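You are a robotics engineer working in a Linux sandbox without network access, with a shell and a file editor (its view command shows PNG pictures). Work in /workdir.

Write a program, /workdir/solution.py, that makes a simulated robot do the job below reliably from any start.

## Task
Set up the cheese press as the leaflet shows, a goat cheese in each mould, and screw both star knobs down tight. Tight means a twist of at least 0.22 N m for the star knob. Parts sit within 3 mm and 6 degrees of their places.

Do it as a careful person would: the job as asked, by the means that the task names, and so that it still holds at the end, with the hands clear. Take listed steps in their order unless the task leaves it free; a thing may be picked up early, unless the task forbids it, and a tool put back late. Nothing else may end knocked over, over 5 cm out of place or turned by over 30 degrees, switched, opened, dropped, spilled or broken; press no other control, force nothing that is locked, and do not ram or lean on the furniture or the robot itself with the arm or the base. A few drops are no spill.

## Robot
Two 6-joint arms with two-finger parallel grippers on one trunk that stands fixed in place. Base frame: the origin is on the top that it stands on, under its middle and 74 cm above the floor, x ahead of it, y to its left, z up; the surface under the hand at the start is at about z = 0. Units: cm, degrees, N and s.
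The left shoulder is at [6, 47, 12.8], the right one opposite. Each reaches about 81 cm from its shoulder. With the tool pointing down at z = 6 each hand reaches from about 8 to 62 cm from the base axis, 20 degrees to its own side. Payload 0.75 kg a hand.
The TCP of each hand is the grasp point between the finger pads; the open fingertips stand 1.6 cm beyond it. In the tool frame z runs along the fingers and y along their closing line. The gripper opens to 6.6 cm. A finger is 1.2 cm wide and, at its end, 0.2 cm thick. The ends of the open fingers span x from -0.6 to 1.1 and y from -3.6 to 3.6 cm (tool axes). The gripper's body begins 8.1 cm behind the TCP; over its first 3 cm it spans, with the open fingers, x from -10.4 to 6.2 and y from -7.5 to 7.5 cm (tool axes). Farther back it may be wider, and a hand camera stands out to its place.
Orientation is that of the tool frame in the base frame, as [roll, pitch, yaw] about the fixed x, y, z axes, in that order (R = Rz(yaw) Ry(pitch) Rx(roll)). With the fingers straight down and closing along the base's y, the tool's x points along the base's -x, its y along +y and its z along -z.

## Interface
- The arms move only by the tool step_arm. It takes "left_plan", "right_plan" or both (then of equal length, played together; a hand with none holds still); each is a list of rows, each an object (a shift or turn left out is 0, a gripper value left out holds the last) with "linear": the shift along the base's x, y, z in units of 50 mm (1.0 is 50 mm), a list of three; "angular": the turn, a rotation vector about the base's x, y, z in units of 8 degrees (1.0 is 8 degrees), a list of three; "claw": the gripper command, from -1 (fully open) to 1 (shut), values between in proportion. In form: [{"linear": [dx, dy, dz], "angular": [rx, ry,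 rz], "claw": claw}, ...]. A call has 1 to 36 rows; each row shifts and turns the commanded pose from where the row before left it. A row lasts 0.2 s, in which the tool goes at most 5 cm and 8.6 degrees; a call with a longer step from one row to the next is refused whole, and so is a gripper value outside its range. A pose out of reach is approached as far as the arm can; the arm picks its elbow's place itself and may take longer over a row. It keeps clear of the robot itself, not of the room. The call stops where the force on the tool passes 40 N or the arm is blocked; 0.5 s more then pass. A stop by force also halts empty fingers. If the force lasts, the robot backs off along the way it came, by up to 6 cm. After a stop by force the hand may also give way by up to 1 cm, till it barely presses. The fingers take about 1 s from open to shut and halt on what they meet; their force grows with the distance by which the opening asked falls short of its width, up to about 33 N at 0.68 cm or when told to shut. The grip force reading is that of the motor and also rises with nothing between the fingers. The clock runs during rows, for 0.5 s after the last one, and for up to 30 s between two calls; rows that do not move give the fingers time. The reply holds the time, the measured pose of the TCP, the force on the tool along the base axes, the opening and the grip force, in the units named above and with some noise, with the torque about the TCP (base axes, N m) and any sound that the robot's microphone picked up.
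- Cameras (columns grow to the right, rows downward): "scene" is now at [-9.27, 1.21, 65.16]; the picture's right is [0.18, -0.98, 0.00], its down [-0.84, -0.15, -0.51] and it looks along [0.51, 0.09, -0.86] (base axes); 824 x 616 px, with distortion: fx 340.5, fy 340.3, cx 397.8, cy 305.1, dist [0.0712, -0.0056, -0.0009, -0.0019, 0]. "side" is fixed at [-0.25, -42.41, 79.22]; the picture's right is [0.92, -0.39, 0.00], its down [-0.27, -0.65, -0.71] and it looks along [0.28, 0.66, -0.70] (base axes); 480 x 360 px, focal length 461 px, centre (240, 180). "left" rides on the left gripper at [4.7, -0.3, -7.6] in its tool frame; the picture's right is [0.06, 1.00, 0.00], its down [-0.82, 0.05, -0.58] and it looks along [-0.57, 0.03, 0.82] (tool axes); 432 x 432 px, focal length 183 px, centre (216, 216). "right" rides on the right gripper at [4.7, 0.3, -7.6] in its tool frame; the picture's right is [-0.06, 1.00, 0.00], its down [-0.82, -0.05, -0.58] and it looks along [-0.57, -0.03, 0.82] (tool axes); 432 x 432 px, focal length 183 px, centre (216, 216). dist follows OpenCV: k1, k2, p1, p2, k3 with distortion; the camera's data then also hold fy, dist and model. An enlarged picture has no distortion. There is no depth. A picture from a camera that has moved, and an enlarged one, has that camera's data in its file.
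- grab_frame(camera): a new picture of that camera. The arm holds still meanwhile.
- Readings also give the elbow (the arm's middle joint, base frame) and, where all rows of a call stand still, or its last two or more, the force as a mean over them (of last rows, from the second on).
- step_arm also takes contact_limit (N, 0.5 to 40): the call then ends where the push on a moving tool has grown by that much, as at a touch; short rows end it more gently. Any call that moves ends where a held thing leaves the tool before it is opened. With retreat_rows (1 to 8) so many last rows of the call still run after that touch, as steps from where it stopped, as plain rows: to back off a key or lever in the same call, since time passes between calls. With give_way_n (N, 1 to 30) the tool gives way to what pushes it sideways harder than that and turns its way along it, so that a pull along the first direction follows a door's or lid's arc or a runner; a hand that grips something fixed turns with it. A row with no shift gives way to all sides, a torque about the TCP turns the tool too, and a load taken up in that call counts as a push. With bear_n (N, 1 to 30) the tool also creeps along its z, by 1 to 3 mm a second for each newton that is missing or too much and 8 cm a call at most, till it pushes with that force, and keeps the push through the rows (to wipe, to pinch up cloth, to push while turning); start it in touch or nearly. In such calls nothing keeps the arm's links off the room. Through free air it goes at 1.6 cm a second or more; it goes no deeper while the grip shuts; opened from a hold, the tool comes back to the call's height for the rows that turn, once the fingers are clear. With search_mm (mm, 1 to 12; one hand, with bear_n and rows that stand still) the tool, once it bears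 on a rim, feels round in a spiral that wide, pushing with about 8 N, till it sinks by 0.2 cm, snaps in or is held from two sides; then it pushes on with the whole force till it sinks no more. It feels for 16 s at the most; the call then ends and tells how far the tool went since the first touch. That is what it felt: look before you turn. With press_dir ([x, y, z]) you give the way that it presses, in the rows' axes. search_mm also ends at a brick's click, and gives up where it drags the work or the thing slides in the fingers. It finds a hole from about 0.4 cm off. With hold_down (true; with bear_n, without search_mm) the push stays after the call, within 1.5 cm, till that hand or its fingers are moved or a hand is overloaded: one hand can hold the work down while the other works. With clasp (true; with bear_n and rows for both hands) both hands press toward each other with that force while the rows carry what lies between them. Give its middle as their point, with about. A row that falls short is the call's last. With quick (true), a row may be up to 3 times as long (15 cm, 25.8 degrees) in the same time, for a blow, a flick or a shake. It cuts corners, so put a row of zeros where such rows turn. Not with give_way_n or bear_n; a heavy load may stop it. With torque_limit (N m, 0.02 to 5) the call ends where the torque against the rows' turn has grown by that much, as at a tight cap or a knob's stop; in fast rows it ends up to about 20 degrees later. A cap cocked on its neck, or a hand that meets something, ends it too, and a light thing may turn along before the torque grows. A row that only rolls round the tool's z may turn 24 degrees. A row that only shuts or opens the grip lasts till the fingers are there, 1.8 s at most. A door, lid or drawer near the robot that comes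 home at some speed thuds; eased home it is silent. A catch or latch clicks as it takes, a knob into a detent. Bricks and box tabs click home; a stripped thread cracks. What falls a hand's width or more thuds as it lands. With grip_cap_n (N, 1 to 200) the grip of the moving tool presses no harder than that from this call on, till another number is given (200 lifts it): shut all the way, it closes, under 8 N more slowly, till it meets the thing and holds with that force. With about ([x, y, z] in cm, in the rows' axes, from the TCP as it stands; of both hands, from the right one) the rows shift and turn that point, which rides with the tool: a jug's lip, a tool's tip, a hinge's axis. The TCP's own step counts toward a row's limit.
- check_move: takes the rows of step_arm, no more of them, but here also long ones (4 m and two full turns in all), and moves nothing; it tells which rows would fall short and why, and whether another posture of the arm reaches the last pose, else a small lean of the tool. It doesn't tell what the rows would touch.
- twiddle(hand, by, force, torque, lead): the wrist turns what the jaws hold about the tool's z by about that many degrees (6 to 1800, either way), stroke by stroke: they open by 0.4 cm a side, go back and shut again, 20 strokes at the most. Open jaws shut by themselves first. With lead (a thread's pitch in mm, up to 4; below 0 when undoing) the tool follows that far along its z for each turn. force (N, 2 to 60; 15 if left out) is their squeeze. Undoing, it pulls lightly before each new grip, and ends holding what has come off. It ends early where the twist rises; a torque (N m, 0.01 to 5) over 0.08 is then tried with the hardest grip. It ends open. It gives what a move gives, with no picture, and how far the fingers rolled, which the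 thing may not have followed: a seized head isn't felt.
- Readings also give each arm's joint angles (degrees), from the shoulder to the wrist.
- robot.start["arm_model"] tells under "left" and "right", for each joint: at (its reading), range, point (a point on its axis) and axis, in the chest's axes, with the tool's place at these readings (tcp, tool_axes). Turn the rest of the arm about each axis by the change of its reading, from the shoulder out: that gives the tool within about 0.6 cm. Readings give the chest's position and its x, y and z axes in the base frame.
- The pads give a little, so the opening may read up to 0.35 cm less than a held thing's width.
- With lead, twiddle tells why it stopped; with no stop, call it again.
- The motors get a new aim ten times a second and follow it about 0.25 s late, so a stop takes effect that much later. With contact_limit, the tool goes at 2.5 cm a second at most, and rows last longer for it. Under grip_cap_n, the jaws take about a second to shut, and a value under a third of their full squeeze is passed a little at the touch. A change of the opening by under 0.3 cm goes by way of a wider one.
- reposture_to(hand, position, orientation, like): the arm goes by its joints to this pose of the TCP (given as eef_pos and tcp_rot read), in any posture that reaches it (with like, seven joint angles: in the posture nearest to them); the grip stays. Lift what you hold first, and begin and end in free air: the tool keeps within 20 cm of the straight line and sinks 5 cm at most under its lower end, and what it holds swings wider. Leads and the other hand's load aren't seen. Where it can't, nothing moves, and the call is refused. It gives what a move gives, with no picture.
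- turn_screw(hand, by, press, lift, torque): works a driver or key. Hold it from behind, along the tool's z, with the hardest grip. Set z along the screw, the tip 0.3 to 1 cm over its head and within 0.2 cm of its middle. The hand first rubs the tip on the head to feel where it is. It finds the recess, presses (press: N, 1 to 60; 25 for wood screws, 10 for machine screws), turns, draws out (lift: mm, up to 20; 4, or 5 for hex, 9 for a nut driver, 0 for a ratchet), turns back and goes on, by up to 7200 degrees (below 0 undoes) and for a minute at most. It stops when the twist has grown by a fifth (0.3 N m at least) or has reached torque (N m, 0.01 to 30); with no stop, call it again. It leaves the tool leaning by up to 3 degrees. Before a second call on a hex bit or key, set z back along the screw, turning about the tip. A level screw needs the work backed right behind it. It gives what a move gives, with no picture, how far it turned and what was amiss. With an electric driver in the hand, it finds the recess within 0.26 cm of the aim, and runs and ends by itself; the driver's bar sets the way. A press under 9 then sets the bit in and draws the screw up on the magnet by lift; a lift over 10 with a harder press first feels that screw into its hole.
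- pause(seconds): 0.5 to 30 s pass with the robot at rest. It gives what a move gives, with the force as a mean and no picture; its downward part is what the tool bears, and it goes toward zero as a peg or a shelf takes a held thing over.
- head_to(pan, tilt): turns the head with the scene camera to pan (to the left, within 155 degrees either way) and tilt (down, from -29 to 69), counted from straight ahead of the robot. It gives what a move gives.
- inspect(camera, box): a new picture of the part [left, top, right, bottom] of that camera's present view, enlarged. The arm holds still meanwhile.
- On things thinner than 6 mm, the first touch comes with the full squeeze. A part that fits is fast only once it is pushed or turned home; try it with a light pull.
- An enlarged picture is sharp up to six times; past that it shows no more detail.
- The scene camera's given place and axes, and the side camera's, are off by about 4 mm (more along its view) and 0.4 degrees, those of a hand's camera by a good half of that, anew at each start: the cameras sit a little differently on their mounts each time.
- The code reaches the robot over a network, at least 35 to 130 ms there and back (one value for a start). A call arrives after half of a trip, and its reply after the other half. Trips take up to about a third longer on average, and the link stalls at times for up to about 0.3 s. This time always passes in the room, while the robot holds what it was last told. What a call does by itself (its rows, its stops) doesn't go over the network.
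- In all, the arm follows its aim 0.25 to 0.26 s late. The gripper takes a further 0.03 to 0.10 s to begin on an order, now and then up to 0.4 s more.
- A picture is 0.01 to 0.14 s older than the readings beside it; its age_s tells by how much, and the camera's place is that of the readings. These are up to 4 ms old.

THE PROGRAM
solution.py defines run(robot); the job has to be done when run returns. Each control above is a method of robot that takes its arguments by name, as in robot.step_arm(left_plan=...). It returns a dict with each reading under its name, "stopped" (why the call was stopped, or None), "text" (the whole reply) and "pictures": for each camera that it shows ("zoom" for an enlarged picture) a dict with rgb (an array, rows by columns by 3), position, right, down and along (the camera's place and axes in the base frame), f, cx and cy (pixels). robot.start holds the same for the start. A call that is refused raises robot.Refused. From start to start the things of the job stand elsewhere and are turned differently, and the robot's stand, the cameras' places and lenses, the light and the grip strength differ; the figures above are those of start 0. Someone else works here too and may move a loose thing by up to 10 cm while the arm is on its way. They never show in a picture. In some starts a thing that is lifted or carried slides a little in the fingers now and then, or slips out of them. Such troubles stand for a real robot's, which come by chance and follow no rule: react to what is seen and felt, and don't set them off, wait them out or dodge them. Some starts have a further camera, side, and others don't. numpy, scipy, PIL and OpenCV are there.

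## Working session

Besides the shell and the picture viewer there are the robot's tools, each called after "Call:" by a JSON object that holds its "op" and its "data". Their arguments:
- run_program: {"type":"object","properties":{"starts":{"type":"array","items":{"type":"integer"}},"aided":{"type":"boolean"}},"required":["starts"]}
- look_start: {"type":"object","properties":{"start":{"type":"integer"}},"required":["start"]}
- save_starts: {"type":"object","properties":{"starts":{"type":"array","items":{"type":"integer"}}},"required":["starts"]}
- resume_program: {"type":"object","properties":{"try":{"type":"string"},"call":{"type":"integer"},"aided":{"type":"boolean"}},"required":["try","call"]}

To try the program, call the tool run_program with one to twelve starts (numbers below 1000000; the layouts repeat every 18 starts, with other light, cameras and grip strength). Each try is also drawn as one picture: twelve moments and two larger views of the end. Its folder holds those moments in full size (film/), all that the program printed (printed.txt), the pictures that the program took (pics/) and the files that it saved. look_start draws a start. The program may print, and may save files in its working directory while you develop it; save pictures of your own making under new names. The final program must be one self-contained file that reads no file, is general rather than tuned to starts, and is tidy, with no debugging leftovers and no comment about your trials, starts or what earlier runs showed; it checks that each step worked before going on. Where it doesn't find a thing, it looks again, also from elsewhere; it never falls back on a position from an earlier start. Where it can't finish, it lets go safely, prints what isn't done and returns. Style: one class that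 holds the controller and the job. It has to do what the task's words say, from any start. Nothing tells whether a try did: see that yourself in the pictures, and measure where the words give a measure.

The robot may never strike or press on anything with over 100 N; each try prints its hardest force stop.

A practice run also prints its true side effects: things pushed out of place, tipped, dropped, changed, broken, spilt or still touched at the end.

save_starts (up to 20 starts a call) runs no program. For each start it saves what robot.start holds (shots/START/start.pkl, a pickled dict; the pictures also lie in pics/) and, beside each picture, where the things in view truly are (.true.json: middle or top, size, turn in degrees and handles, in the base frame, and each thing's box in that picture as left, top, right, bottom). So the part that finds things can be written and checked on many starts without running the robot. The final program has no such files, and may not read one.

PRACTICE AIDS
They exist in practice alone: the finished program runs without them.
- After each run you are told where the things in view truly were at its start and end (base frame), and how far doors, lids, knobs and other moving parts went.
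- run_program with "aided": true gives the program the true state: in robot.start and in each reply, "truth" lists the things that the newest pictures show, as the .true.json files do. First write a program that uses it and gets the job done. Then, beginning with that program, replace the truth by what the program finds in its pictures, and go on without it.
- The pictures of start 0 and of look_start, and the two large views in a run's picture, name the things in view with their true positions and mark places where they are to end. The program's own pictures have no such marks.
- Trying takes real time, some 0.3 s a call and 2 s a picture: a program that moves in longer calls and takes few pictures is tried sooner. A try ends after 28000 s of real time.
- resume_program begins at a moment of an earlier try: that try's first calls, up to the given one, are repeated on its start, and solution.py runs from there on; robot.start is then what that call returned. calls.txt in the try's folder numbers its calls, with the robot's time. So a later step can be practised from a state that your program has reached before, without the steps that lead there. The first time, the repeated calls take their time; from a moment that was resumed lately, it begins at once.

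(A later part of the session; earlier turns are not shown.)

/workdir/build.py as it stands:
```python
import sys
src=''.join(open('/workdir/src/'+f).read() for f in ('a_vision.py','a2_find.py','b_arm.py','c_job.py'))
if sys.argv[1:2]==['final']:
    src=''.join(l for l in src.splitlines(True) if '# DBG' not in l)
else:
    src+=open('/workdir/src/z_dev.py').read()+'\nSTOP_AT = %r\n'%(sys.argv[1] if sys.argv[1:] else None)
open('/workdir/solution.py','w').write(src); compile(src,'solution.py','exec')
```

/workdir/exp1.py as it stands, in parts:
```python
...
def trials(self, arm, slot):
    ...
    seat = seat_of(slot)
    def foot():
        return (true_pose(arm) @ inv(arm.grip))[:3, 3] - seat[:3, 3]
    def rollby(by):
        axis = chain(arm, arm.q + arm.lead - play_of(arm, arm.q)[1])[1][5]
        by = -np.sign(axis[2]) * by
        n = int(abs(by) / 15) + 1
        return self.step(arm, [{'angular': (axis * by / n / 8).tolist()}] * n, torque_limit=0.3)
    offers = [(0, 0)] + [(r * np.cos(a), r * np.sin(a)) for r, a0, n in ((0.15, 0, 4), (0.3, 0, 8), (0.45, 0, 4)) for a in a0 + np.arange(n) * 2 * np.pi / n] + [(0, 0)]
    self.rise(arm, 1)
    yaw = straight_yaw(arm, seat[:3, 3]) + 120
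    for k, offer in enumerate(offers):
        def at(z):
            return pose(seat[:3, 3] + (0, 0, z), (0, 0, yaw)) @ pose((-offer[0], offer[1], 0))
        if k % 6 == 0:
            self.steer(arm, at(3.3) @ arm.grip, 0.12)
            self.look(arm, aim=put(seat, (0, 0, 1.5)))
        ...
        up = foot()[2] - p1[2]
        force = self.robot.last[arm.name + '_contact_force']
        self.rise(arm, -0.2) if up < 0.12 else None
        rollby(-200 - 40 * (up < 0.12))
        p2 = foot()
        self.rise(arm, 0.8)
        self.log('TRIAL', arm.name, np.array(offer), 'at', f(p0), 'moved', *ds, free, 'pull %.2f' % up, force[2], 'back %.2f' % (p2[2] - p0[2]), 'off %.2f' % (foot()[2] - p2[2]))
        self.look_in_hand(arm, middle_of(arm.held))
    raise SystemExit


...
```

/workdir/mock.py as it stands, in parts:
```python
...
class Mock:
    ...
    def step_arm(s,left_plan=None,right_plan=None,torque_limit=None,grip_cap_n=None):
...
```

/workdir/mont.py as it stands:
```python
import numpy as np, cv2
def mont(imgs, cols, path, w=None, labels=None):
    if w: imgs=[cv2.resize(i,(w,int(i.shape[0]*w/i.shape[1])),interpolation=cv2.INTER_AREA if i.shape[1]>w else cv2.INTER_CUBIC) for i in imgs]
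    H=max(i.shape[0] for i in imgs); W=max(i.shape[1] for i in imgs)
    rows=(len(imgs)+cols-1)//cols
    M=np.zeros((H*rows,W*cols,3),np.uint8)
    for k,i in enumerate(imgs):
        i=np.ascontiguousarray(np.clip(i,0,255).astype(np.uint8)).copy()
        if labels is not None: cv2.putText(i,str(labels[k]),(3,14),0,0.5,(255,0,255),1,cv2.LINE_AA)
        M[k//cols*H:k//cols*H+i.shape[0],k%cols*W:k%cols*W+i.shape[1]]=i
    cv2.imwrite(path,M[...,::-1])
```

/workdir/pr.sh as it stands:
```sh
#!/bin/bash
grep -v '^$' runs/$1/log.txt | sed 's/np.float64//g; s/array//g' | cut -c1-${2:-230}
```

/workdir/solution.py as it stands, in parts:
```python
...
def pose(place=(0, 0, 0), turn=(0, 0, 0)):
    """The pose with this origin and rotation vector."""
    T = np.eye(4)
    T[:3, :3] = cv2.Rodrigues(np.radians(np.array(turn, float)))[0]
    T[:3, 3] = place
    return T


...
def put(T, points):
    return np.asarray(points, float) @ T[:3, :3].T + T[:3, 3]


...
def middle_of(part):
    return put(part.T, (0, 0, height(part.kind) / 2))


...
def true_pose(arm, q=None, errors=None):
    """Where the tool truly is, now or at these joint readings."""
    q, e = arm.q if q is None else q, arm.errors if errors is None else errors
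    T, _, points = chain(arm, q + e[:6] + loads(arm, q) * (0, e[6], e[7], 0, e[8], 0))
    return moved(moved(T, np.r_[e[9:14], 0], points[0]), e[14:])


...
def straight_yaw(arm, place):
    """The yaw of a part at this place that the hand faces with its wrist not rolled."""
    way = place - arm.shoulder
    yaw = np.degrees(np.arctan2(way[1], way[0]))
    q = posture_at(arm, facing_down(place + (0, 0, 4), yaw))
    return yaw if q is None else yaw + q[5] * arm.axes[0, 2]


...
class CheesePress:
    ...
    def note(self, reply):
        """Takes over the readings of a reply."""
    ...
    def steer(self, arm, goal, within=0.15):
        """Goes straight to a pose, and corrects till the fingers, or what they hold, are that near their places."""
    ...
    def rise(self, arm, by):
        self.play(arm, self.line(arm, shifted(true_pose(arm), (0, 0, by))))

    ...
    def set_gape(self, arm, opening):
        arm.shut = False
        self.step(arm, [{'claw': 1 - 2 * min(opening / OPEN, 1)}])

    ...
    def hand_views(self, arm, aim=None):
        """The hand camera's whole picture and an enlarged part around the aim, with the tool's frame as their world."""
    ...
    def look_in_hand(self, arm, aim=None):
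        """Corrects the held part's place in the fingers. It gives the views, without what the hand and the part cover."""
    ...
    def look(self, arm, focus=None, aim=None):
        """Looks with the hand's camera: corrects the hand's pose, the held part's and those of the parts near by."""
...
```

View /workdir/pics/a.png

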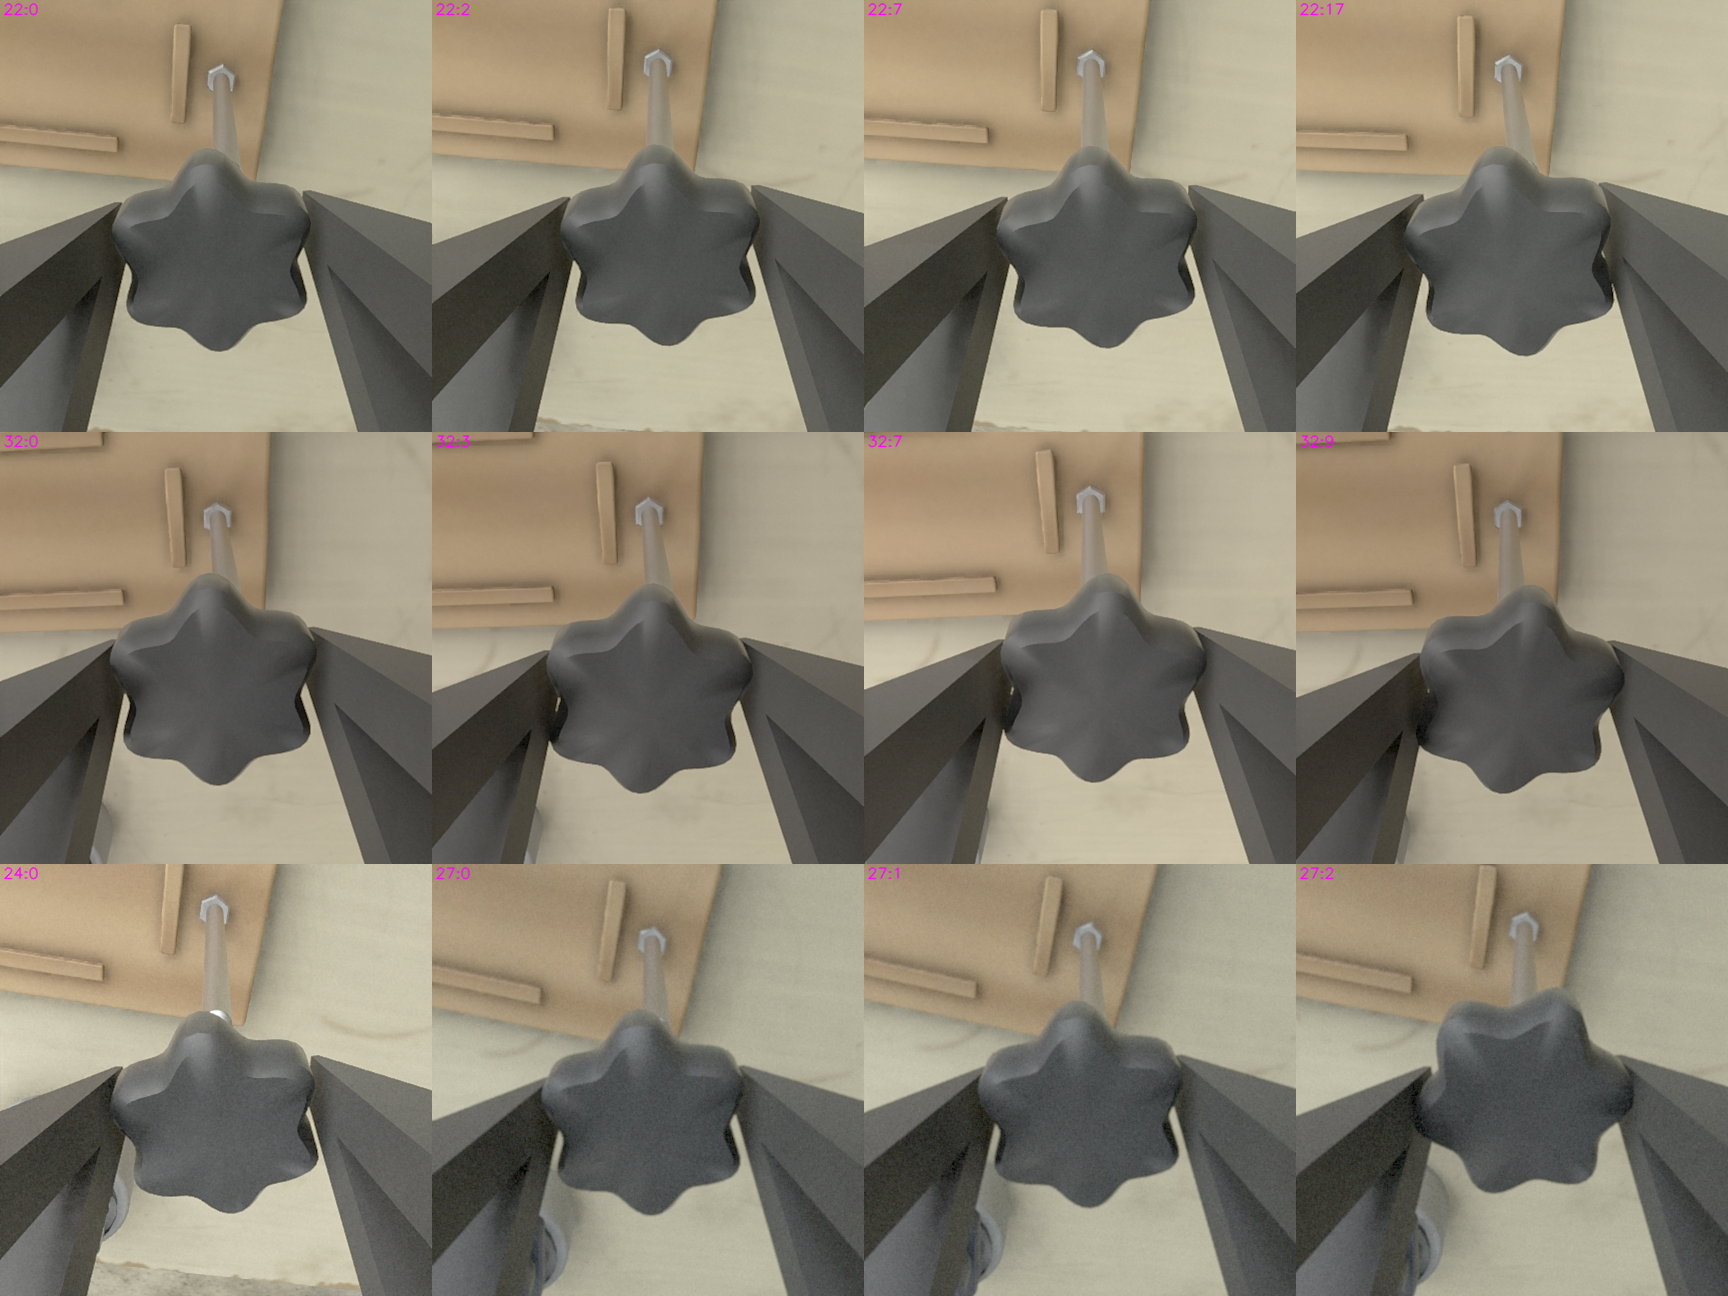

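```bash
cd /workdir && for s in 18 19 21 23 25 26 28 29; do echo "== $s"; ./pr.sh 019_start$s 200 | grep 'TRIAL\|MISHAP' | head -7 | sed 's/.*TRIAL right//; s/  */ /g; s/\[ /[/g; s/ \]/]/g'; done; for s in 22 32; do ./pr.sh 019_start$s 200 | grep -B22 -m1 TRIAL | grep -v steer | cut -c1-170; done
```

```text
== 18
 [0 0] at [0.03 0.02 0.01] moved [0.19 0.07 0.02] [0.18 0.06 -0.01] True pull 0.10 -1.9 back 0.01 off 0.44
 [0.15 0.] at [0.25 0.04 -0.1] moved [0.15 0.11 0.01] [0.07 0.05 0.02] True pull 0.02 -5.1 back 0.02 off 0.59
 [0. 0.15] at [0.07 0.24 -0.29] moved [0.04 0.07 -0.03] [-0.1 -0.01 -0.16] True pull 0.00 -3.5 back -0.25 off 0.53
 [-0.15 0.] at [-0.15 -0.07 -0.08] moved [0.02 -0.06 0.] [-0.07 -0.17 0.] True pull 0.08 -4.5 back -0.01 off 0.51
 [-0. -0.15] at [-0.03 -0.12 -0.06] moved [0.09 -0.04 0.01] [0.01 -0.05 0.03] True pull 0.06 -4.3 back 0.04 off 0.73
 [0.3 0.] at [0.33 -0.04 -0.05] moved [0.09 0.04 0.01] [0.16 0.06 -0.01] True pull 0.10 -4.9 back 0.00 off 0.68
 [0.21 0.21] at [0.35 0.25 -0.24] moved [0.1 0.07 -0.01] [-0.19 0.02 -0.19] True pull 0.03 -8.8 back -0.30 off 0.78
== 19
 [0 0] at [0.06 -0.02 -0.08] moved [0.15 0.16 0.01] [0.15 0.07 0.02] True pull -0.01 -5.1 back 0.02 off 0.60
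 [0.15 0.] at [0.24 -0.02 -0.13] moved [0.1 -0.01 0.] [0.21 -0.04 0.05] True pull 0.01 -3.9 back 0.04 off 0.81
 [0. 0.15] at [0.06 0.06 -0.09] moved [0.07 0.09 -0.01] [0.1 0.16 -0.01] True pull 0.03 -4.9 back -0.32 off 0.69
 [-0.15 0.] at [-0.07 0.02 -0.37] moved [0.06 -0.2 -0.03] [0.35 0.11 -0.16] True pull 0.09 -6.2 back -0.09 off 0.73
 [-0. -0.15] at [0.1 -0.12 -0.27] moved [-0.06 0.1 -0.] [-0.46 -0.04 0.07] True pull 0.21 -3.3 back 0.33 off 0.50
 [0.3 0.] at [0.49 0. -0.41] moved [-0.01 0.12 -0.02] [-0.03 0.33 -0.51] True pull 0.36 -5.8 back 0.44 off 0.83
 [0.21 0.21] at [0.42 0.13 -0.43] moved [-0.02 0.19 -0.11] [-0.76 0.18 0.08] True pull 0.25 -4.4 back 0.35 off 0.46
== 21
 [0 0] at [0.01 0. -0.03] moved [0.09 0.01 0.] [0.09 -0.15 -0.01] True pull 0.12 -5.4 back 0.11 off 0.30
 [0.15 0.] at [0.16 -0.02 -0.03] moved [0.12 0.13 0.02] [-0.04 0.03 0.01] True pull 0.06 -5.6 back -0.01 off 0.79
 [0. 0.15] at [0.06 0.07 -0.03] moved [0.07 0.13 -0.] [-0.29 0.08 -0.24] True pull 0.10 -10.6 back -0.26 off 1.23
 [-0.15 0.] at [-0.15 0.06 -0.37] moved [-0.02 0.05 -0.02] [-0.2 -0.02 -0.08] True pull 0.04 -7.0 back -0.04 off 0.58
 [-0. -0.15] at [-0.02 -0.14 -0.03] moved [0.02 0.02 0.01] [-0.17 -0.12 0.] True pull 0.00 -1.1 back 0.01 off 0.58
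 [0.3 0.] at [0.38 -0.06 -0.07] moved [0.12 0.14 0.] [-0.14 -0. 0.04] True pull 0.20 -4.9 back 0.31 off 0.55
 [0.21 0.21] at [0.18 0.18 -0.1] moved [0.01 0.1 0.01] [-0.43 0.12 0.01] True pull 0.18 -5.9 back 0.36 off 0.44
== 23
 [0 0] at [0.09 -0. 0.2] moved [0.03 0.08 0.01] [-0.14 0.02 0.] True pull 0.35 -4.5 back 0.42 off 0.85
 [0.15 0.] at [0.08 -0.06 0.2] moved [0.02 0.12 -0.01] [-0.18 0.17 0.01] True pull 0.28 -5.5 back 0.40 off 0.86
 [0. 0.15] at [0.05 0.11 0.18] moved [-0.18 -0.05 -0.29] [-0.39 -0.13 -0.34] True pull 0.20 -8.9 back 0.11 off 0.87
 [-0.15 0.] at [-0.15 -0.05 0.2] moved [0.02 0.11 0.] [0.07 0.1 0.01] True pull 0.15 -4.5 back 0.40 off 0.64
 [-0. -0.15] at [0.01 -0.17 0.23] moved [0.01 0.07 -0.01] [-0.02 -0.05 -0.01] True pull 0.16 -3.5 back 0.21 off 0.56
 [0.3 0.] at [0.38 0.02 0.22] moved [-0.01 0.23 -0.01] [-0.46 0.23 -0.02] True pull 0.36 -4.2 back 0.42 off 0.79
 [0.21 0.21] at [0.22 0.15 0.18] moved [-0.03 0.09 0.] [-0.59 -0.04 -0.23] True pull 0.23 -7.9 back 0.10 off 0.86
== 25
 [0 0] at [0.04 -0.01 -0.02] moved [0.15 0.05 0.] [0.13 0.01 -0.02] True pull 0.19 -4.6 back 0.22 off 0.40
 [0.15 0.] at [0.16 -0.02 -0.06] moved [0.03 0.08 -0.01] [-0.2 0.12 -0.] True pull 0.21 -4.4 back 0.46 off 0.74
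 [0. 0.15] at [-0.05 0.25 -0.38] moved [0.03 0.06 -0.01] [-0.15 -0.04 -0.11] True pull 0.07 -7.2 back -0.11 off 0.77
 [-0.15 0.] at [-0.07 -0.07 -0.21] moved [0.02 0. 0.] [-0.17 -0.02 -0.03] True pull 0.48 -4.5 back 0.50 off 0.88
 [-0. -0.15] at [0.09 -0.13 -0.01] moved [0.06 0.05 -0.01] [0.06 0.04 -0.01] True pull 0.04 -6.1 back 0.00 off 0.90
 [0.3 0.] at [0.31 0.06 -0.02] moved [0.05 0.03 0.] [-0.05 -0.03 0.] True pull 0.06 -5.5 back 0.01 off 0.75
 [0.21 0.21] at [0.24 0.2 -0.01] moved [0.02 0.07 -0.] [-0.11 0.03 0.01] True pull 0.19 -5.6 back 0.41 off 0.63
== 26
 [0 0] at [-0.02 -0. 0.28] moved [-0.05 0.05 0.01] [-0.28 0.01 -0.01] True pull 0.48 -5.8 back 0.95 off 0.42
 [0.15 0.] at [0.13 -0.08 0.18] moved [0.21 0.14 0.01] [0.12 -0.01 0.04] True pull 0.03 -4.1 back 0.02 off 0.77
 [0. 0.15] at [0. 0.16 0.15] moved [0.09 0.02 0.02] [0.08 0.01 0.02] True pull 0.09 -4.1 back 0.02 off 0.61
 [-0.15 0.] at [-0.06 0.06 0.17] moved [0.02 0.05 0.] [-0.19 0.09 0.01] True pull 0.32 -4.7 back 0.30 off 0.61
 [-0. -0.15] at [-0.11 -0.13 0.21] moved [0.13 0.04 -0.] [0.14 0.11 0.02] True pull 0.06 -5.2 back 0.01 off 0.46
 [0.3 0.] at [0.25 -0.04 0.2] moved [0.12 0.15 -0.] [0.02 0.04 0.01] True pull 0.06 -5.0 back -0.00 off 0.43
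 [0.21 0.21] at [0.21 0.06 0.23] moved [0.16 0.17 0.02] [-0.06 0.17 0.] True pull 0.27 -4.5 back 0.34 off 0.42
== 28
 [0 0] at [-0.02 -0. 0.1] moved [0.12 0.15 -0.03] [0.07 0.08 -0.01] True pull 0.26 -4.6 back 0.27 off 0.40
 [0.15 0.] at [0.24 -0.05 0.1] moved [0.08 0.11 -0.02] [-0.28 -0.07 -0.02] True pull 0.17 -4.7 back 0.36 off 0.51
 [0. 0.15] at [-0.04 0.23 -0.2] moved [-0.01 0.06 -0.02] [-0.16 -0.03 -0.12] True pull 0.12 -10.1 back -0.06 off 0.72
 [-0.15 0.] at [-0.09 0.02 0.05] moved [0.05 0.15 0.03] [-0.11 -0.01 0.01] True pull 0.05 -4.6 back -0.16 off 0.98
 [-0. -0.15] at [0.08 -0.15 0.06] moved [0.09 0.06 -0.02] [-0.11 -0.07 0.01] True pull 0.10 -1.2 back 0.03 off 0.64
 [0.3 0.] at [0.38 -0.02 0.03] moved [0.07 0.11 0.01] [-0.21 -0.03 0.02] True pull 0.08 -3.0 back 0.02 off 0.73
 [0.21 0.21] at [0.26 0.12 0.04] moved [0.02 0.13 0.] [-0.3 -0.03 0.03] True pull 0.29 -3.8 back 0.40 off 0.69
== 29
 [0 0] at [-0.05 -0.05 0.01] moved [0.25 0.12 0.01] [0.46 0.21 -0.02] True pull 0.04 -5.4 back 0.04 off 0.59
 [0.15 0.] at [0.12 -0.12 0.01] moved [0.29 0.2 -0.01] [0.44 0.28 -0.04] True pull 0.09 -5.7 back -0.02 off 0.71
 [0. 0.15] at [0.05 0.01 0.02] moved [0.21 0.11 0.01] [0.11 0.13 0.01] True pull 0.12 -6.5 back 0.02 off 0.90
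 [-0.15 0.] at [-0.1 -0.02 0.01] moved [0.08 0.02 0.02] [0.29 0.05 -0.] True pull -0.00 -6.3 back -0.01 off 0.57
 [-0. -0.15] at [-0.04 -0.28 0.02] moved [0.14 0.13 -0.02] [0.4 0.24 -0.] True pull 0.11 -3.8 back 0.01 off 0.51
 [0.3 0.] at [0.4 0.02 -0.01] moved [0.03 0.13 0.01] [-0.08 0.22 0.02] True pull 0.21 -5.2 back 0.25 off 0.63
 [0.21 0.21] at [0.31 0.17 -0.01] moved [0.19 0.14 0.01] [0.16 0.12 0.07] True pull 0.26 -5.1 back 0.36 off 0.49
  68   90   gripped knob 3.59 18.8
  71   92     in hand [ 0.05 -0.01 -0.21  0.06 -0.58 -0.17] 1.0 76
  73   99     in hand [-0.02 -0.    0.05  0.05  0.32 -0.04] 1.0 35
  73   99    look right [ 0.02 -0.07 -0.11 -0.03 -0.27  0.33] [0.93] col:0.90 pla:0.98 bas:0.89
  75   99     in hand [ 0.03 -0.   -0.05  0.07  0.06 -0.08] 0.99 76
  75   99    look right [-0.05 -0.06 -0.05  0.2  -0.16 -0.  ] [0.93] col:0.92 pla:1.00 bas:0.87
  79  104       lower 0.37 [-0.   -0.01 -0.06  0.01  0.06  0.  ] [2.2, 8.4, 5.3]
  80  104       lower 0.19 [-0.06 -0.03 -0.1  -0.05 -0.03  0.08] [2.2, 5.4, 8.0]
  81  105       lower 0.00 [-0.06 -0.03  0.09  0.01  0.05  0.08] [-1.7, 1.2, 11.2]
  81  105   knob on the rod, left 0.09
  86  109     in hand [ 0.   -0.   -0.02 -0.02 -0.16 -0.  ] 1.0 75
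  86  109    look right [-0.17  0.04 -0.15  0.58 -0.01 -0.45] [0.67] pla:0.84 bas:0.79
  93  115       lower 1.25 [-0.07 -0.1  -0.12 -0.04 -0.12 -0.23] [1.2, 3.3, 3.8]
  94  116       lower 1.07 [-0.04 -0.02 -0.04 -0.15 -0.04 -0.23] [-2.2, -7.9, -1.7]
  95  117       lower 0.89 [-0.02  0.04  0.13  0.29 -0.17  0.16] [0.6, 1.7, 5.4]
  96  118       lower 0.72 [-0.01  0.04  0.3   0.57 -0.02  0.06] [1.7, 2.5, 14.0]
  97  118       lower 0.72 [-0.01  0.04  0.3   0.58 -0.02  0.16] [0.8, 1.3, 13.5]
 106  130 TRIAL right [0 0] at [ 0.   -0.05  0.02] moved [0.15 0.08 0.03] [0.08 0.23 0.03] True pull 0.12 -5.3 back 0.02 off 0.81
  70   85   gripped knob 3.59 16.8
  73   86     in hand [ 0.14 -0.01 -0.02 -0.1  -0.28  0.03] 1.0 75
  75   94     in hand [-0.02 -0.    0.05 -0.    0.28  0.  ] 1.0 37
  75   94    look right [ 0.06 -0.04 -0.21 -0.26 -0.22  0.18] [0.84] col:0.95 pla:0.80 bas:0.92
  79   95     in hand [ 0.02 -0.   -0.04  0.01 -0.14 -0.04] 0.96 75
  79   95    look right [-0.07 -0.03 -0.03  0.04 -0.14  0.01] [0.9] col:0.97 pla:0.91 bas:0.89
  88  103       lower 0.35 [-0.06 -0.   -0.   -0.18  0.06 -0.01] [-0.5, 0.4, 1.9]
  89  104       lower 0.18 [-0.06  0.02 -0.15 -0.16  0.05 -0.27] [3.2, 7.2, 1.4]
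  90  105       lower 0.00 [-0.06  0.02  0.02 -0.16  0.05 -0.27] [4.0, 9.2, 3.3]
  90  105   knob on the rod, left 0.02
  94  108     in hand [-0.01  0.   -0.01 -0.07 -0.61  0.12] 0.97 75
  94  108    look right [-0.13 -0.04 -0.06  0.32 -0.34 -0.13] [0.76] col:0.81 mou:0.65 mou:1.00 pla:0.84 bas:0.63
  97  111       lower 1.24 [0.06 0.   0.14 0.07 0.08 0.28] [3.9, 7.7, 3.3]
  98  112       lower 1.07 [ 0.05 -0.02  0.3  -0.02 -0.02  0.28] [4.4, 5.2, 2.6]
  99  113       lower 1.07 [-0.05 -0.02  0.01  0.23 -0.22 -0.17] [3.9, 8.2, 5.0]
 100  114       lower 0.89 [-0.05 -0.03  0.18  0.44 -0.31 -0.16] [-1.5, -3.6, 6.2]
 101  114       lower 0.89 [ 0.01  0.05  0.16  0.43 -0.31 -0.16] [-2.8, -8.5, 7.6]
 110  126 TRIAL right [0 0] at [ 0.02 -0.08  0.05] moved [0.19 0.03 0.02] [ 0.11 -0.16  0.05] True pull -0.00 0.6 back 0.03 off 0.23
```

```bash
cd /workdir && python3 - <<'E'
import cv2,numpy as np
from mont import mont
ims=[];lab=[]
for run,s,n in (('019',22,86),('019',32,94),('018',22,948),('018',27,934)):
    im=cv2.imread(f'runs/{run}_start{s}/ov/{n:04d}_1.jpg')[...,::-1]
    ims.append(cv2.resize(im[20:260,432+96:432+336],None,fx=3,fy=3,interpolation=cv2.INTER_CUBIC)); lab.append(f'{run}:{s}')
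mont(ims,2,'pics/a.png',labels=lab,w=720)
E
```

```text
(no output)
```

View /workdir/pics/a.png

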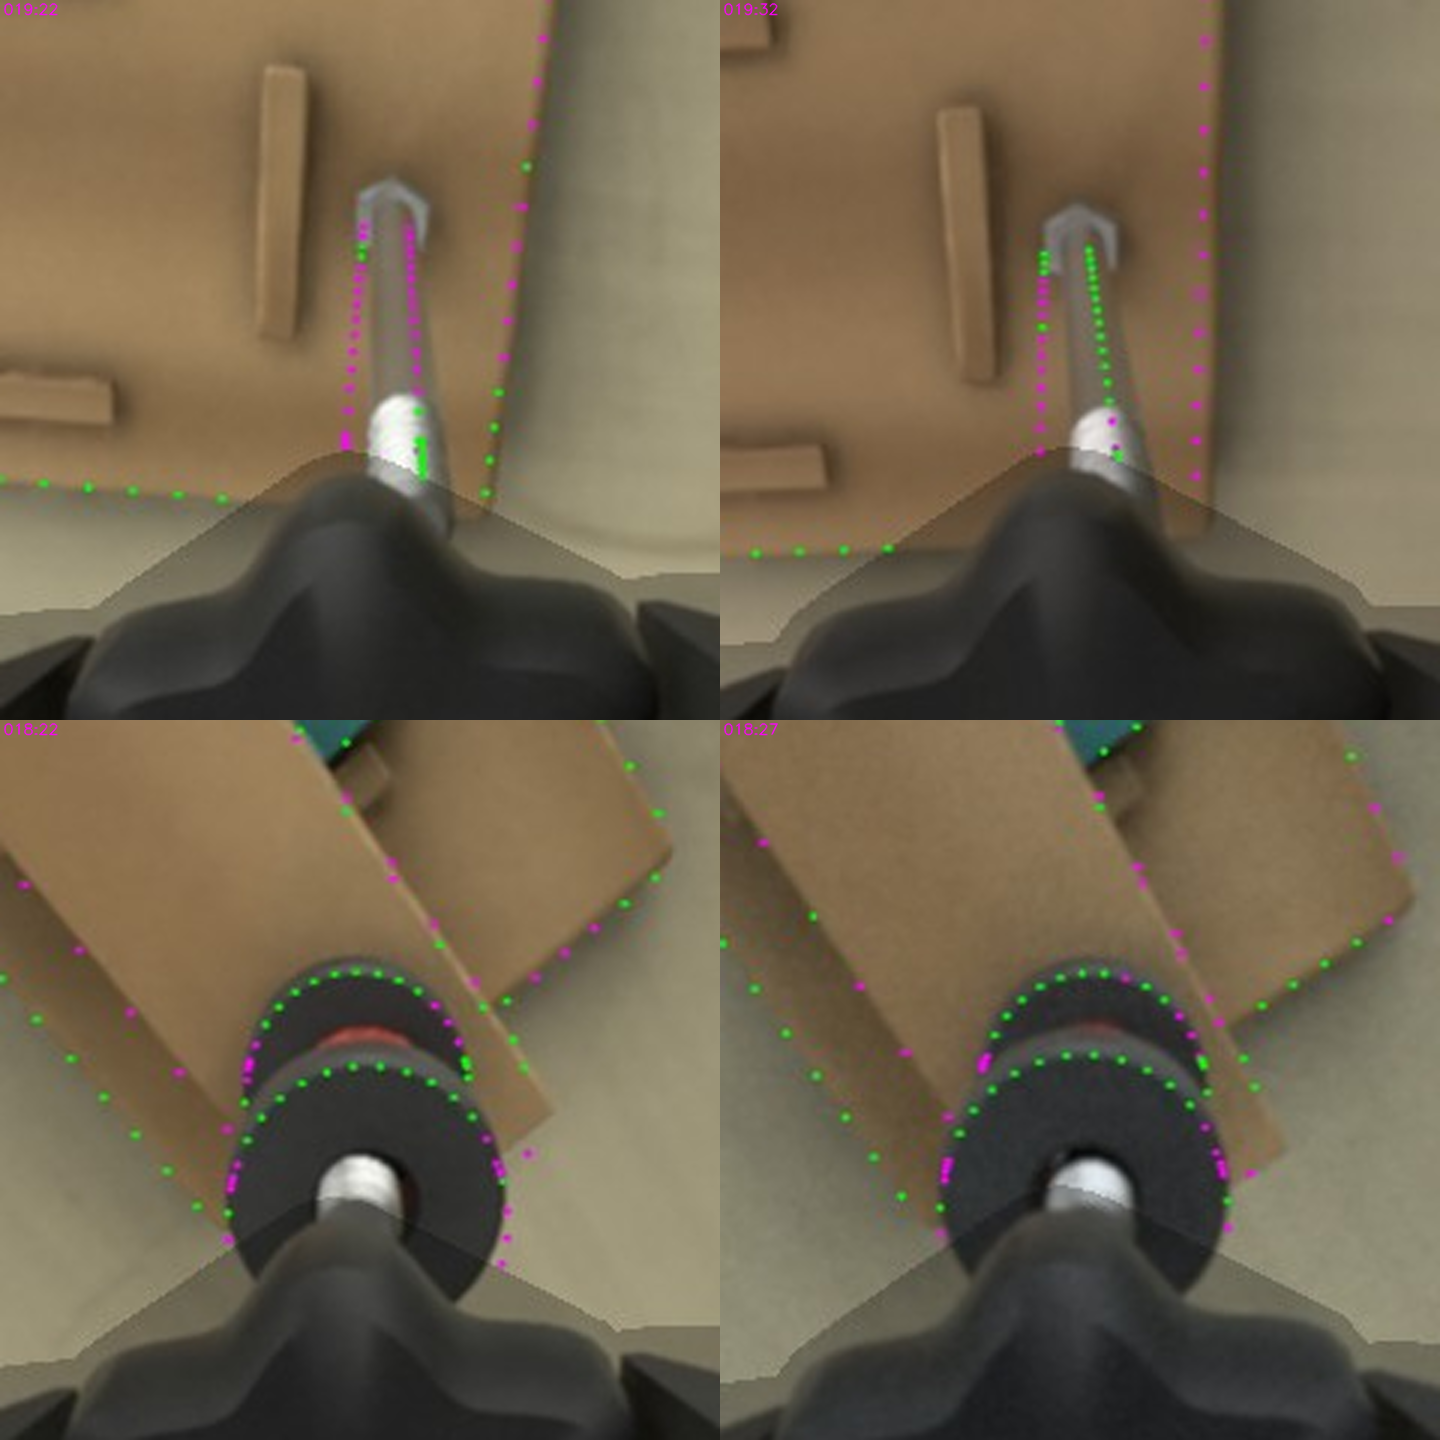

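```bash
cd /workdir && python3 - <<'E'
s=open('exp1.py').read()
i=s.index("    offers = [(0, 0)]"); j=s.index("    raise SystemExit")
s=s[:i]+'''    offers = [(0, 0), (0, 0.22), (0.2, 0.22), (-0.2, 0.22), (0, 0.45), (0.3, 0), (-0.3, 0), (0, -0.15), (0, 0)]
    self.rise(arm, 1)
    yaw = straight_yaw(arm, seat[:3, 3]) + 120
    for k, offer in enumerate(offers):
        def at(z):
            return pose(seat[:3, 3] + (0, 0, z), (0, 0, yaw)) @ pose((-offer[0], offer[1], 0))
        if k == 0:
            self.steer(arm, at(3.3) @ arm.grip, 0.12)
            self.look(arm, aim=put(seat, (0, 0, 1.5)))
        self.steer(arm, at(0.45) @ arm.grip, 0.07)
        R = true_pose(arm)[:3, :3]
        f = lambda d: np.r_[(R.T @ np.r_[d[:2], 0])[:2], d[2]]
        p0, t0 = foot(), self.robot.last['clock']
        opts = dict(bear_n=(3, 6)[k % 2], search_mm=(4, 4, 6, 6)[k % 4])
        r = self.note(self.robot.step_arm(**{arm.name + '_plan': [{}] * 2}, **opts))
        p1 = foot()
        text = ' | '.join(l for l in r['text'].split('\\n') if not l.startswith(('left_', 'right_', 'chest', 'head', 'clock', 'left j', 'right j')))
        self.log('TRIAL', opts, 'at', f(p0), 'to', f(p1), '%.0f s' % (r['clock'] - t0), r[arm.name + '_contact_force'], text)
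        self.look_in_hand(arm, middle_of(arm.held))
        if k < len(offers) - 1:
            self.rise(arm, 1.2)
            self.log('  rose', f(foot() - p1), self.robot.last[arm.name + '_contact_force'])
    for by in (40, 100, 140):
        rollby(by)
        self.log('TRIAL roll', f(foot() - p1), self.robot.last[arm.name + '_contact_force'])
    self.set_gape(arm, 5.2)
    arm.held = None
    self.rise(arm, 3)
    self.hand_views(arm, seat[:3, 3])
'''+s[j:]
open('exp2.py','w').write(s)
E
python3 build.py && cat exp2.py >> solution.py && python3 -c "compile(open('solution.py').read(),'s','exec')"
```

```text
(no output)
```

Call:
{"op": "run_program", "data": {"starts": [18,22,23,27,28,32]}}

```text
start 18: the program ran to its end; ended at 304 s after 178 calls; force stops 0; side effects: none; picture: runs/020_start18/film.png
truly, at the start (base frame, cm): press base middle [19.7, 5.5, 9.4], turned -80.0 degrees; drain plate middle [34.2, -1.7, 1.5], turned -90.0 degrees; cheese mould middle [10.8, 29.2, 2.8], turned -74.0 degrees; goat cheese middle [22.7, 36.7, 3.1], turned -92.0 degrees; follower middle [20.2, 46.2, 2.0], turned -99.0 degrees; cheese mould middle [28.9, 26.7, 2.8], turned -84.0 degrees; goat cheese middle [30.7, 36.4, 3.1], turned -92.0 degrees; follower middle [27.7, 45.9, 2.0], turned -78.0 degrees; cheese mould middle [36.3, 24.9, 2.8], turned -91.0 degrees; goat cheese middle [38.7, 36.2, 3.1], turned -92.0 degrees; follower middle [38.7, 47.2, 2.0], turned -85.0 degrees; press bar middle [46.3, 4.5, 0.8], turned -92.0 degrees; spring collar middle [38.2, -16.7, 0.4], turned -108.0 degrees; spring collar middle [40.7, 4.0, 0.4], turned -96.0 degrees; spring middle [37.2, 16.7, 1.8], turned -79.0 degrees; spring collar middle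 [40.9, -1.1, 0.4], turned -99.0 degrees
truly, at the end (base frame, cm): press base middle [24.2, 5.4, 9.4], turned -90.0 degrees; drain plate middle [34.2, -1.7, 1.5], turned -90.0 degrees; cheese mould middle [10.8, 29.2, 2.8], turned -74.0 degrees; goat cheese middle [22.7, 36.7, 3.1], turned -92.0 degrees; follower middle [20.2, 46.2, 2.0], turned -99.0 degrees; cheese mould middle [28.9, 26.7, 2.8], turned -84.0 degrees; goat cheese middle [30.7, 36.4, 3.1], turned -92.0 degrees; follower middle [27.7, 45.9, 2.0], turned -78.0 degrees; cheese mould middle [36.3, 24.9, 2.8], turned -91.0 degrees; goat cheese middle [38.7, 36.2, 3.1], turned -92.0 degrees; follower middle [38.7, 47.2, 2.0], turned -85.0 degrees; press bar middle [46.3, 4.5, 0.8], turned -92.0 degrees; spring collar middle [38.2, -16.7, 0.4], turned -108.0 degrees; spring collar middle [40.7, 4.0, 0.4], turned -96.0 degrees; spring middle [37.2, 16.7, 1.8], turned -79.0 degrees; spring collar middle [40.9, -1.1, 0.4], turned -99.0 degrees

start 22: the program ran to its end; ended at 294 s after 179 calls; force stops 0; side effects: none; picture: runs/020_start22/film.png
truly, at the start (base frame, cm): press base middle [17.6, 2.6, 9.4], turned -87.0 degrees; drain plate middle [30.7, -5.6, 1.5], turned -88.0 degrees; cheese mould middle [17.7, 23.4, 2.8], turned -83.0 degrees; goat cheese middle [18.0, 35.8, 3.1], turned -91.0 degrees; follower middle [20.8, 48.4, 2.0], turned -82.0 degrees; cheese mould middle [28.9, 26.3, 2.8], turned -83.0 degrees; goat cheese middle [26.0, 35.7, 3.1], turned -91.0 degrees; follower middle [28.6, 44.8, 2.0], turned -118.0 degrees; cheese mould middle [36.5, 26.6, 2.8], turned -90.0 degrees; goat cheese middle [34.0, 35.5, 3.1], turned -91.0 degrees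; follower middle [40.2, 45.2, 2.0], turned -82.0 degrees; press bar middle [46.7, 4.1, 0.8], turned -89.0 degrees; spring collar middle [38.7, -12.9, 0.4], turned -113.0 degrees; spring collar middle [39.4, 1.4, 0.4], turned -110.0 degrees; spring middle [37.2, 17.8, 1.8], turned -102.0 degrees; spring collar middle [41.2, -6.3, 0.4], turned -98.0 degrees
truly, at the end (base frame, cm): press base middle [19.7, 2.6, 9.4], turned -91.0 degrees; drain plate middle [30.7, -5.6, 1.5], turned -88.0 degrees; cheese mould middle [17.7, 23.4, 2.8], turned -83.0 degrees; goat cheese middle [18.0, 35.8, 3.1], turned -91.0 degrees; follower middle [20.8, 48.4, 2.0], turned -82.0 degrees; cheese mould middle [28.9, 26.3, 2.8], turned -83.0 degrees; goat cheese middle [26.0, 35.7, 3.1], turned -91.0 degrees; follower middle [28.6, 44.8, 2.0], turned -118.0 degrees; cheese mould middle [36.5, 26.6, 2.8], turned -90.0 degrees; goat cheese middle [34.0, 35.5, 3.1], turned -91.0 degrees; follower middle [40.2, 45.2, 2.0], turned -82.0 degrees; press bar middle [46.7, 4.1, 0.8], turned -89.0 degrees; spring collar middle [38.7, -12.9, 0.4], turned -113.0 degrees; spring collar middle [39.4, 1.4, 0.4], turned -110.0 degrees; spring middle [37.2, 17.8, 1.8], turned -102.0 degrees; spring collar middle [41.2, -6.3, 0.4], turned -98.0 degrees

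start 23: the program ran to its end; ended at 256 s after 159 calls; force stops 0; side effects: none; picture: runs/020_start23/film.png
truly, at the start (base frame, cm): press base middle [19.4, 1.6, 9.4], turned -83.0 degrees; drain plate middle [33.5, -1.3, 1.5], turned -88.0 degrees; cheese mould middle [17.0, 25.5, 2.8], turned -123.0 degrees; goat cheese middle [20.5, 36.0, 3.1], turned -90.0 degrees; follower middle [22.0, 46.2, 2.0], turned -89.0 degrees; cheese mould middle [28.4, 27.0, 2.8], turned -77.0 degrees; goat cheese middle [28.5, 36.0, 3.1], turned -90.0 degrees; follower middle [29.7, 45.6, 2.0], turned -88.0 degrees; cheese mould middle [35.8, 22.5, 2.8], turned -88.0 degrees; goat cheese middle [36.5, 36.0, 3.1], turned -90.0 degrees; follower middle [46.9, 42.8, 2.0], turned -88.0 degrees; press bar middle [46.0, -2.2, 0.8], turned -89.0 degrees; spring collar middle [34.1, -20.5, 0.4], turned -120.0 degrees; spring collar middle [40.8, 3.3, 0.4], turned -90.0 degrees; spring middle [39.5, 12.7, 1.8], turned -98.0 degrees; spring collar middle [40.6, -3.5, 0.4], turned -94.0 degrees
truly, at the end (base frame, cm): press base middle [21.8, 0.7, 9.4], turned -88.0 degrees; drain plate middle [33.5, -1.3, 1.5], turned -88.0 degrees; cheese mould middle [17.0, 25.5, 2.8], turned -123.0 degrees; goat cheese middle [20.5, 36.0, 3.1], turned -90.0 degrees; follower middle [22.0, 46.2, 2.0], turned -89.0 degrees; cheese mould middle [28.4, 27.0, 2.8], turned -77.0 degrees; goat cheese middle [28.5, 36.0, 3.1], turned -90.0 degrees; follower middle [29.7, 45.6, 2.0], turned -88.0 degrees; cheese mould middle [35.8, 22.5, 2.8], turned -88.0 degrees; goat cheese middle [36.5, 36.0, 3.1], turned -90.0 degrees; follower middle [46.9, 42.8, 2.0], turned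 -88.0 degrees; press bar middle [46.0, -2.2, 0.8], turned -89.0 degrees; spring collar middle [34.1, -20.5, 0.4], turned -120.0 degrees; spring collar middle [40.8, 3.3, 0.4], turned -90.0 degrees; spring middle [39.5, 12.7, 1.8], turned -98.0 degrees; spring collar middle [40.6, -3.5, 0.4], turned -94.0 degrees

start 27: the program ran to its end; ended at 258 s after 182 calls; force stops 0; side effects: none; picture: runs/020_start27/film.png
truly, at the start (base frame, cm): press base middle [20.5, 5.4, 9.4], turned -95.0 degrees; drain plate middle [33.2, -2.2, 1.5], turned -92.0 degrees; cheese mould middle [8.6, 15.8, 2.8], turned -107.0 degrees; goat cheese middle [19.1, 36.0, 3.1], turned -89.0 degrees; follower middle [19.7, 49.9, 2.0], turned -103.0 degrees; cheese mould middle [26.9, 26.1, 2.8], turned -93.0 degrees; goat cheese middle [27.1, 36.2, 3.1], turned -89.0 degrees; follower middle [28.7, 47.9, 2.0], turned -86.0 degrees; cheese mould middle [35.8, 25.7, 2.8], turned -80.0 degrees; goat cheese middle [35.1, 36.4, 3.1], turned -89.0 degrees; follower middle [46.1, 41.9, 2.0], turned -109.0 degrees; press bar middle [47.0, 0.0, 0.8], turned -93.0 degrees; spring collar middle [37.5, -16.8, 0.4], turned -60.0 degrees; spring collar middle [40.7, 3.8, 0.4], turned -94.0 degrees; spring middle [38.4, 14.2, 1.8], turned -90.0 degrees; spring collar middle [40.1, -1.5, 0.4], turned -84.0 degrees
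truly, at the end (base frame, cm): press base middle [19.8, 5.6, 9.4], turned -98.0 degrees; drain plate middle [33.2, -2.2, 1.5], turned -92.0 degrees; cheese mould middle [8.6, 15.8, 2.8], turned -107.0 degrees; goat cheese middle [19.1, 36.0, 3.1], turned -89.0 degrees; follower middle [19.7, 49.9, 2.0], turned -103.0 degrees; cheese mould middle [26.9, 26.1, 2.8], turned -93.0 degrees; goat cheese middle [27.1, 36.2, 3.1], turned -89.0 degrees; follower middle [28.7, 47.9, 2.0], turned -86.0 degrees; cheese mould middle [35.8, 25.7, 2.8], turned -80.0 degrees; goat cheese middle [35.1, 36.4, 3.1], turned -89.0 degrees; follower middle [46.1, 41.9, 2.0], turned -109.0 degrees; press bar middle [47.0, 0.0, 0.8], turned -93.0 degrees; spring collar middle [37.5, -16.8, 0.4], turned -60.0 degrees; spring collar middle [40.7, 3.8, 0.4], turned -94.0 degrees; spring middle [38.4, 14.2, 1.8], turned -90.0 degrees; spring collar middle [40.1, -1.5, 0.4], turned -84.0 degrees

start 28: the program ran to its end; ended at 152 s after 110 calls; force stops 0; side effects: cp knob0 is still touched; picture: runs/020_start28/film.png
truly, at the start (base frame, cm): press base middle [20.0, 4.7, 9.4], turned -98.0 degrees; drain plate middle [34.1, 0.4, 1.5], turned -91.0 degrees; cheese mould middle [16.1, 25.5, 2.8], turned -86.0 degrees; goat cheese middle [21.3, 36.7, 3.1], turned -91.0 degrees; follower middle [10.4, 35.1, 2.0], turned -76.0 degrees; cheese mould middle [26.9, 25.7, 2.8], turned -82.0 degrees; goat cheese middle [29.3, 36.6, 3.1], turned -91.0 degrees; follower middle [28.1, 45.4, 2.0], turned -73.0 degrees; cheese mould middle [35.4, 25.4, 2.8], turned -111.0 degrees; goat cheese middle [37.3, 36.4, 3.1], turned -91.0 degrees; follower middle [37.8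, 49.0, 2.0], turned -118.0 degrees; press bar middle [47.5, 3.3, 0.8], turned -90.0 degrees; spring collar middle [34.9, -20.0, 0.4], turned -82.0 degrees; spring collar middle [42.3, 3.6, 0.4], turned -100.0 degrees; spring middle [43.1, 14.6, 1.8], turned -76.0 degrees; spring collar middle [29.7, -16.0, 0.4], turned -122.0 degrees
truly, at the end (base frame, cm): press base middle [20.0, 4.7, 9.4], turned -98.0 degrees; drain plate middle [34.1, 0.4, 1.5], turned -91.0 degrees; cheese mould middle [16.1, 25.5, 2.8], turned -86.0 degrees; goat cheese middle [21.3, 36.7, 3.1], turned -91.0 degrees; follower middle [10.4, 35.1, 2.0], turned -76.0 degrees; cheese mould middle [26.9, 25.7, 2.8], turned -82.0 degrees; goat cheese middle [29.3, 36.6, 3.1], turned -91.0 degrees; follower middle [28.1, 45.4, 2.0], turned -73.0 degrees; cheese mould middle [37.6, 27.4, 2.8], turned -111.0 degrees; goat cheese middle [37.3, 36.4, 3.1], turned -91.0 degrees; follower middle [37.8, 49.0, 2.0], turned -118.0 degrees; press bar middle [47.5, 3.3, 0.8], turned -90.0 degrees; spring collar middle [34.9, -20.0, 0.4], turned -82.0 degrees; spring collar middle [42.3, 3.6, 0.4], turned -100.0 degrees; spring middle [43.1, 14.6, 1.8], turned -76.0 degrees; spring collar middle [29.7, -16.0, 0.4], turned -122.0 degrees

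start 32: the program ran to its end; ended at 284 s after 180 calls; force stops 0; side effects: none; picture: runs/020_start32/film.png
truly, at the start (base frame, cm): press base middle [21.9, 1.3, 9.4], turned -87.0 degrees; drain plate middle [33.6, -1.4, 1.5], turned -86.0 degrees; cheese mould middle [10.9, 25.5, 2.8], turned -115.0 degrees; goat cheese middle [15.0, 36.4, 3.1], turned -90.0 degrees; follower middle [20.6, 49.2, 2.0], turned -66.0 degrees; cheese mould middle [20.2, 22.4, 2.8], turned -98.0 degrees; goat cheese middle [23.0, 36.3, 3.1], turned -90.0 degrees; follower middle [28.9, 46.9, 2.0], turned -120.0 degrees; cheese mould middle [35.1, 25.5, 2.8], turned -86.0 degrees; goat cheese middle [31.0, 36.3, 3.1], turned -90.0 degrees; follower middle [42.8, 47.6, 2.0], turned -121.0 degrees; press bar middle [46.3, 4.0, 0.8], turned -87.0 degrees; spring collar middle [31.6, -19.2, 0.4], turned -119.0 degrees; spring collar middle [40.7, 1.2, 0.4], turned -87.0 degrees; spring middle [38.9, 14.8, 1.8], turned -86.0 degrees; spring collar middle [40.7, -6.3, 0.4], turned -84.0 degrees
truly, at the end (base frame, cm): press base middle [22.0, 2.2, 9.4], turned -95.0 degrees; drain plate middle [33.6, -1.4, 1.5], turned -86.0 degrees; cheese mould middle [10.9, 25.5, 2.8], turned -115.0 degrees; goat cheese middle [15.0, 36.4, 3.1], turned -90.0 degrees; follower middle [20.6, 49.2, 2.0], turned -66.0 degrees; cheese mould middle [20.2, 22.4, 2.8], turned -98.0 degrees; goat cheese middle [23.0, 36.3, 3.1], turned -90.0 degrees; follower middle [28.9, 46.9, 2.0], turned -120.0 degrees; cheese mould middle [35.1, 25.5, 2.8], turned -86.0 degrees; goat cheese middle [31.0, 36.3, 3.1], turned -90.0 degrees; follower middle [42.8, 47.6, 2.0], turned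 -121.0 degrees; press bar middle [46.3, 4.0, 0.8], turned -87.0 degrees; spring collar middle [31.6, -19.2, 0.4], turned -119.0 degrees; spring collar middle [40.7, 1.2, 0.4], turned -87.0 degrees; spring middle [38.9, 14.8, 1.8], turned -86.0 degrees; spring collar middle [40.7, -6.3, 0.4], turned -84.0 degrees
```

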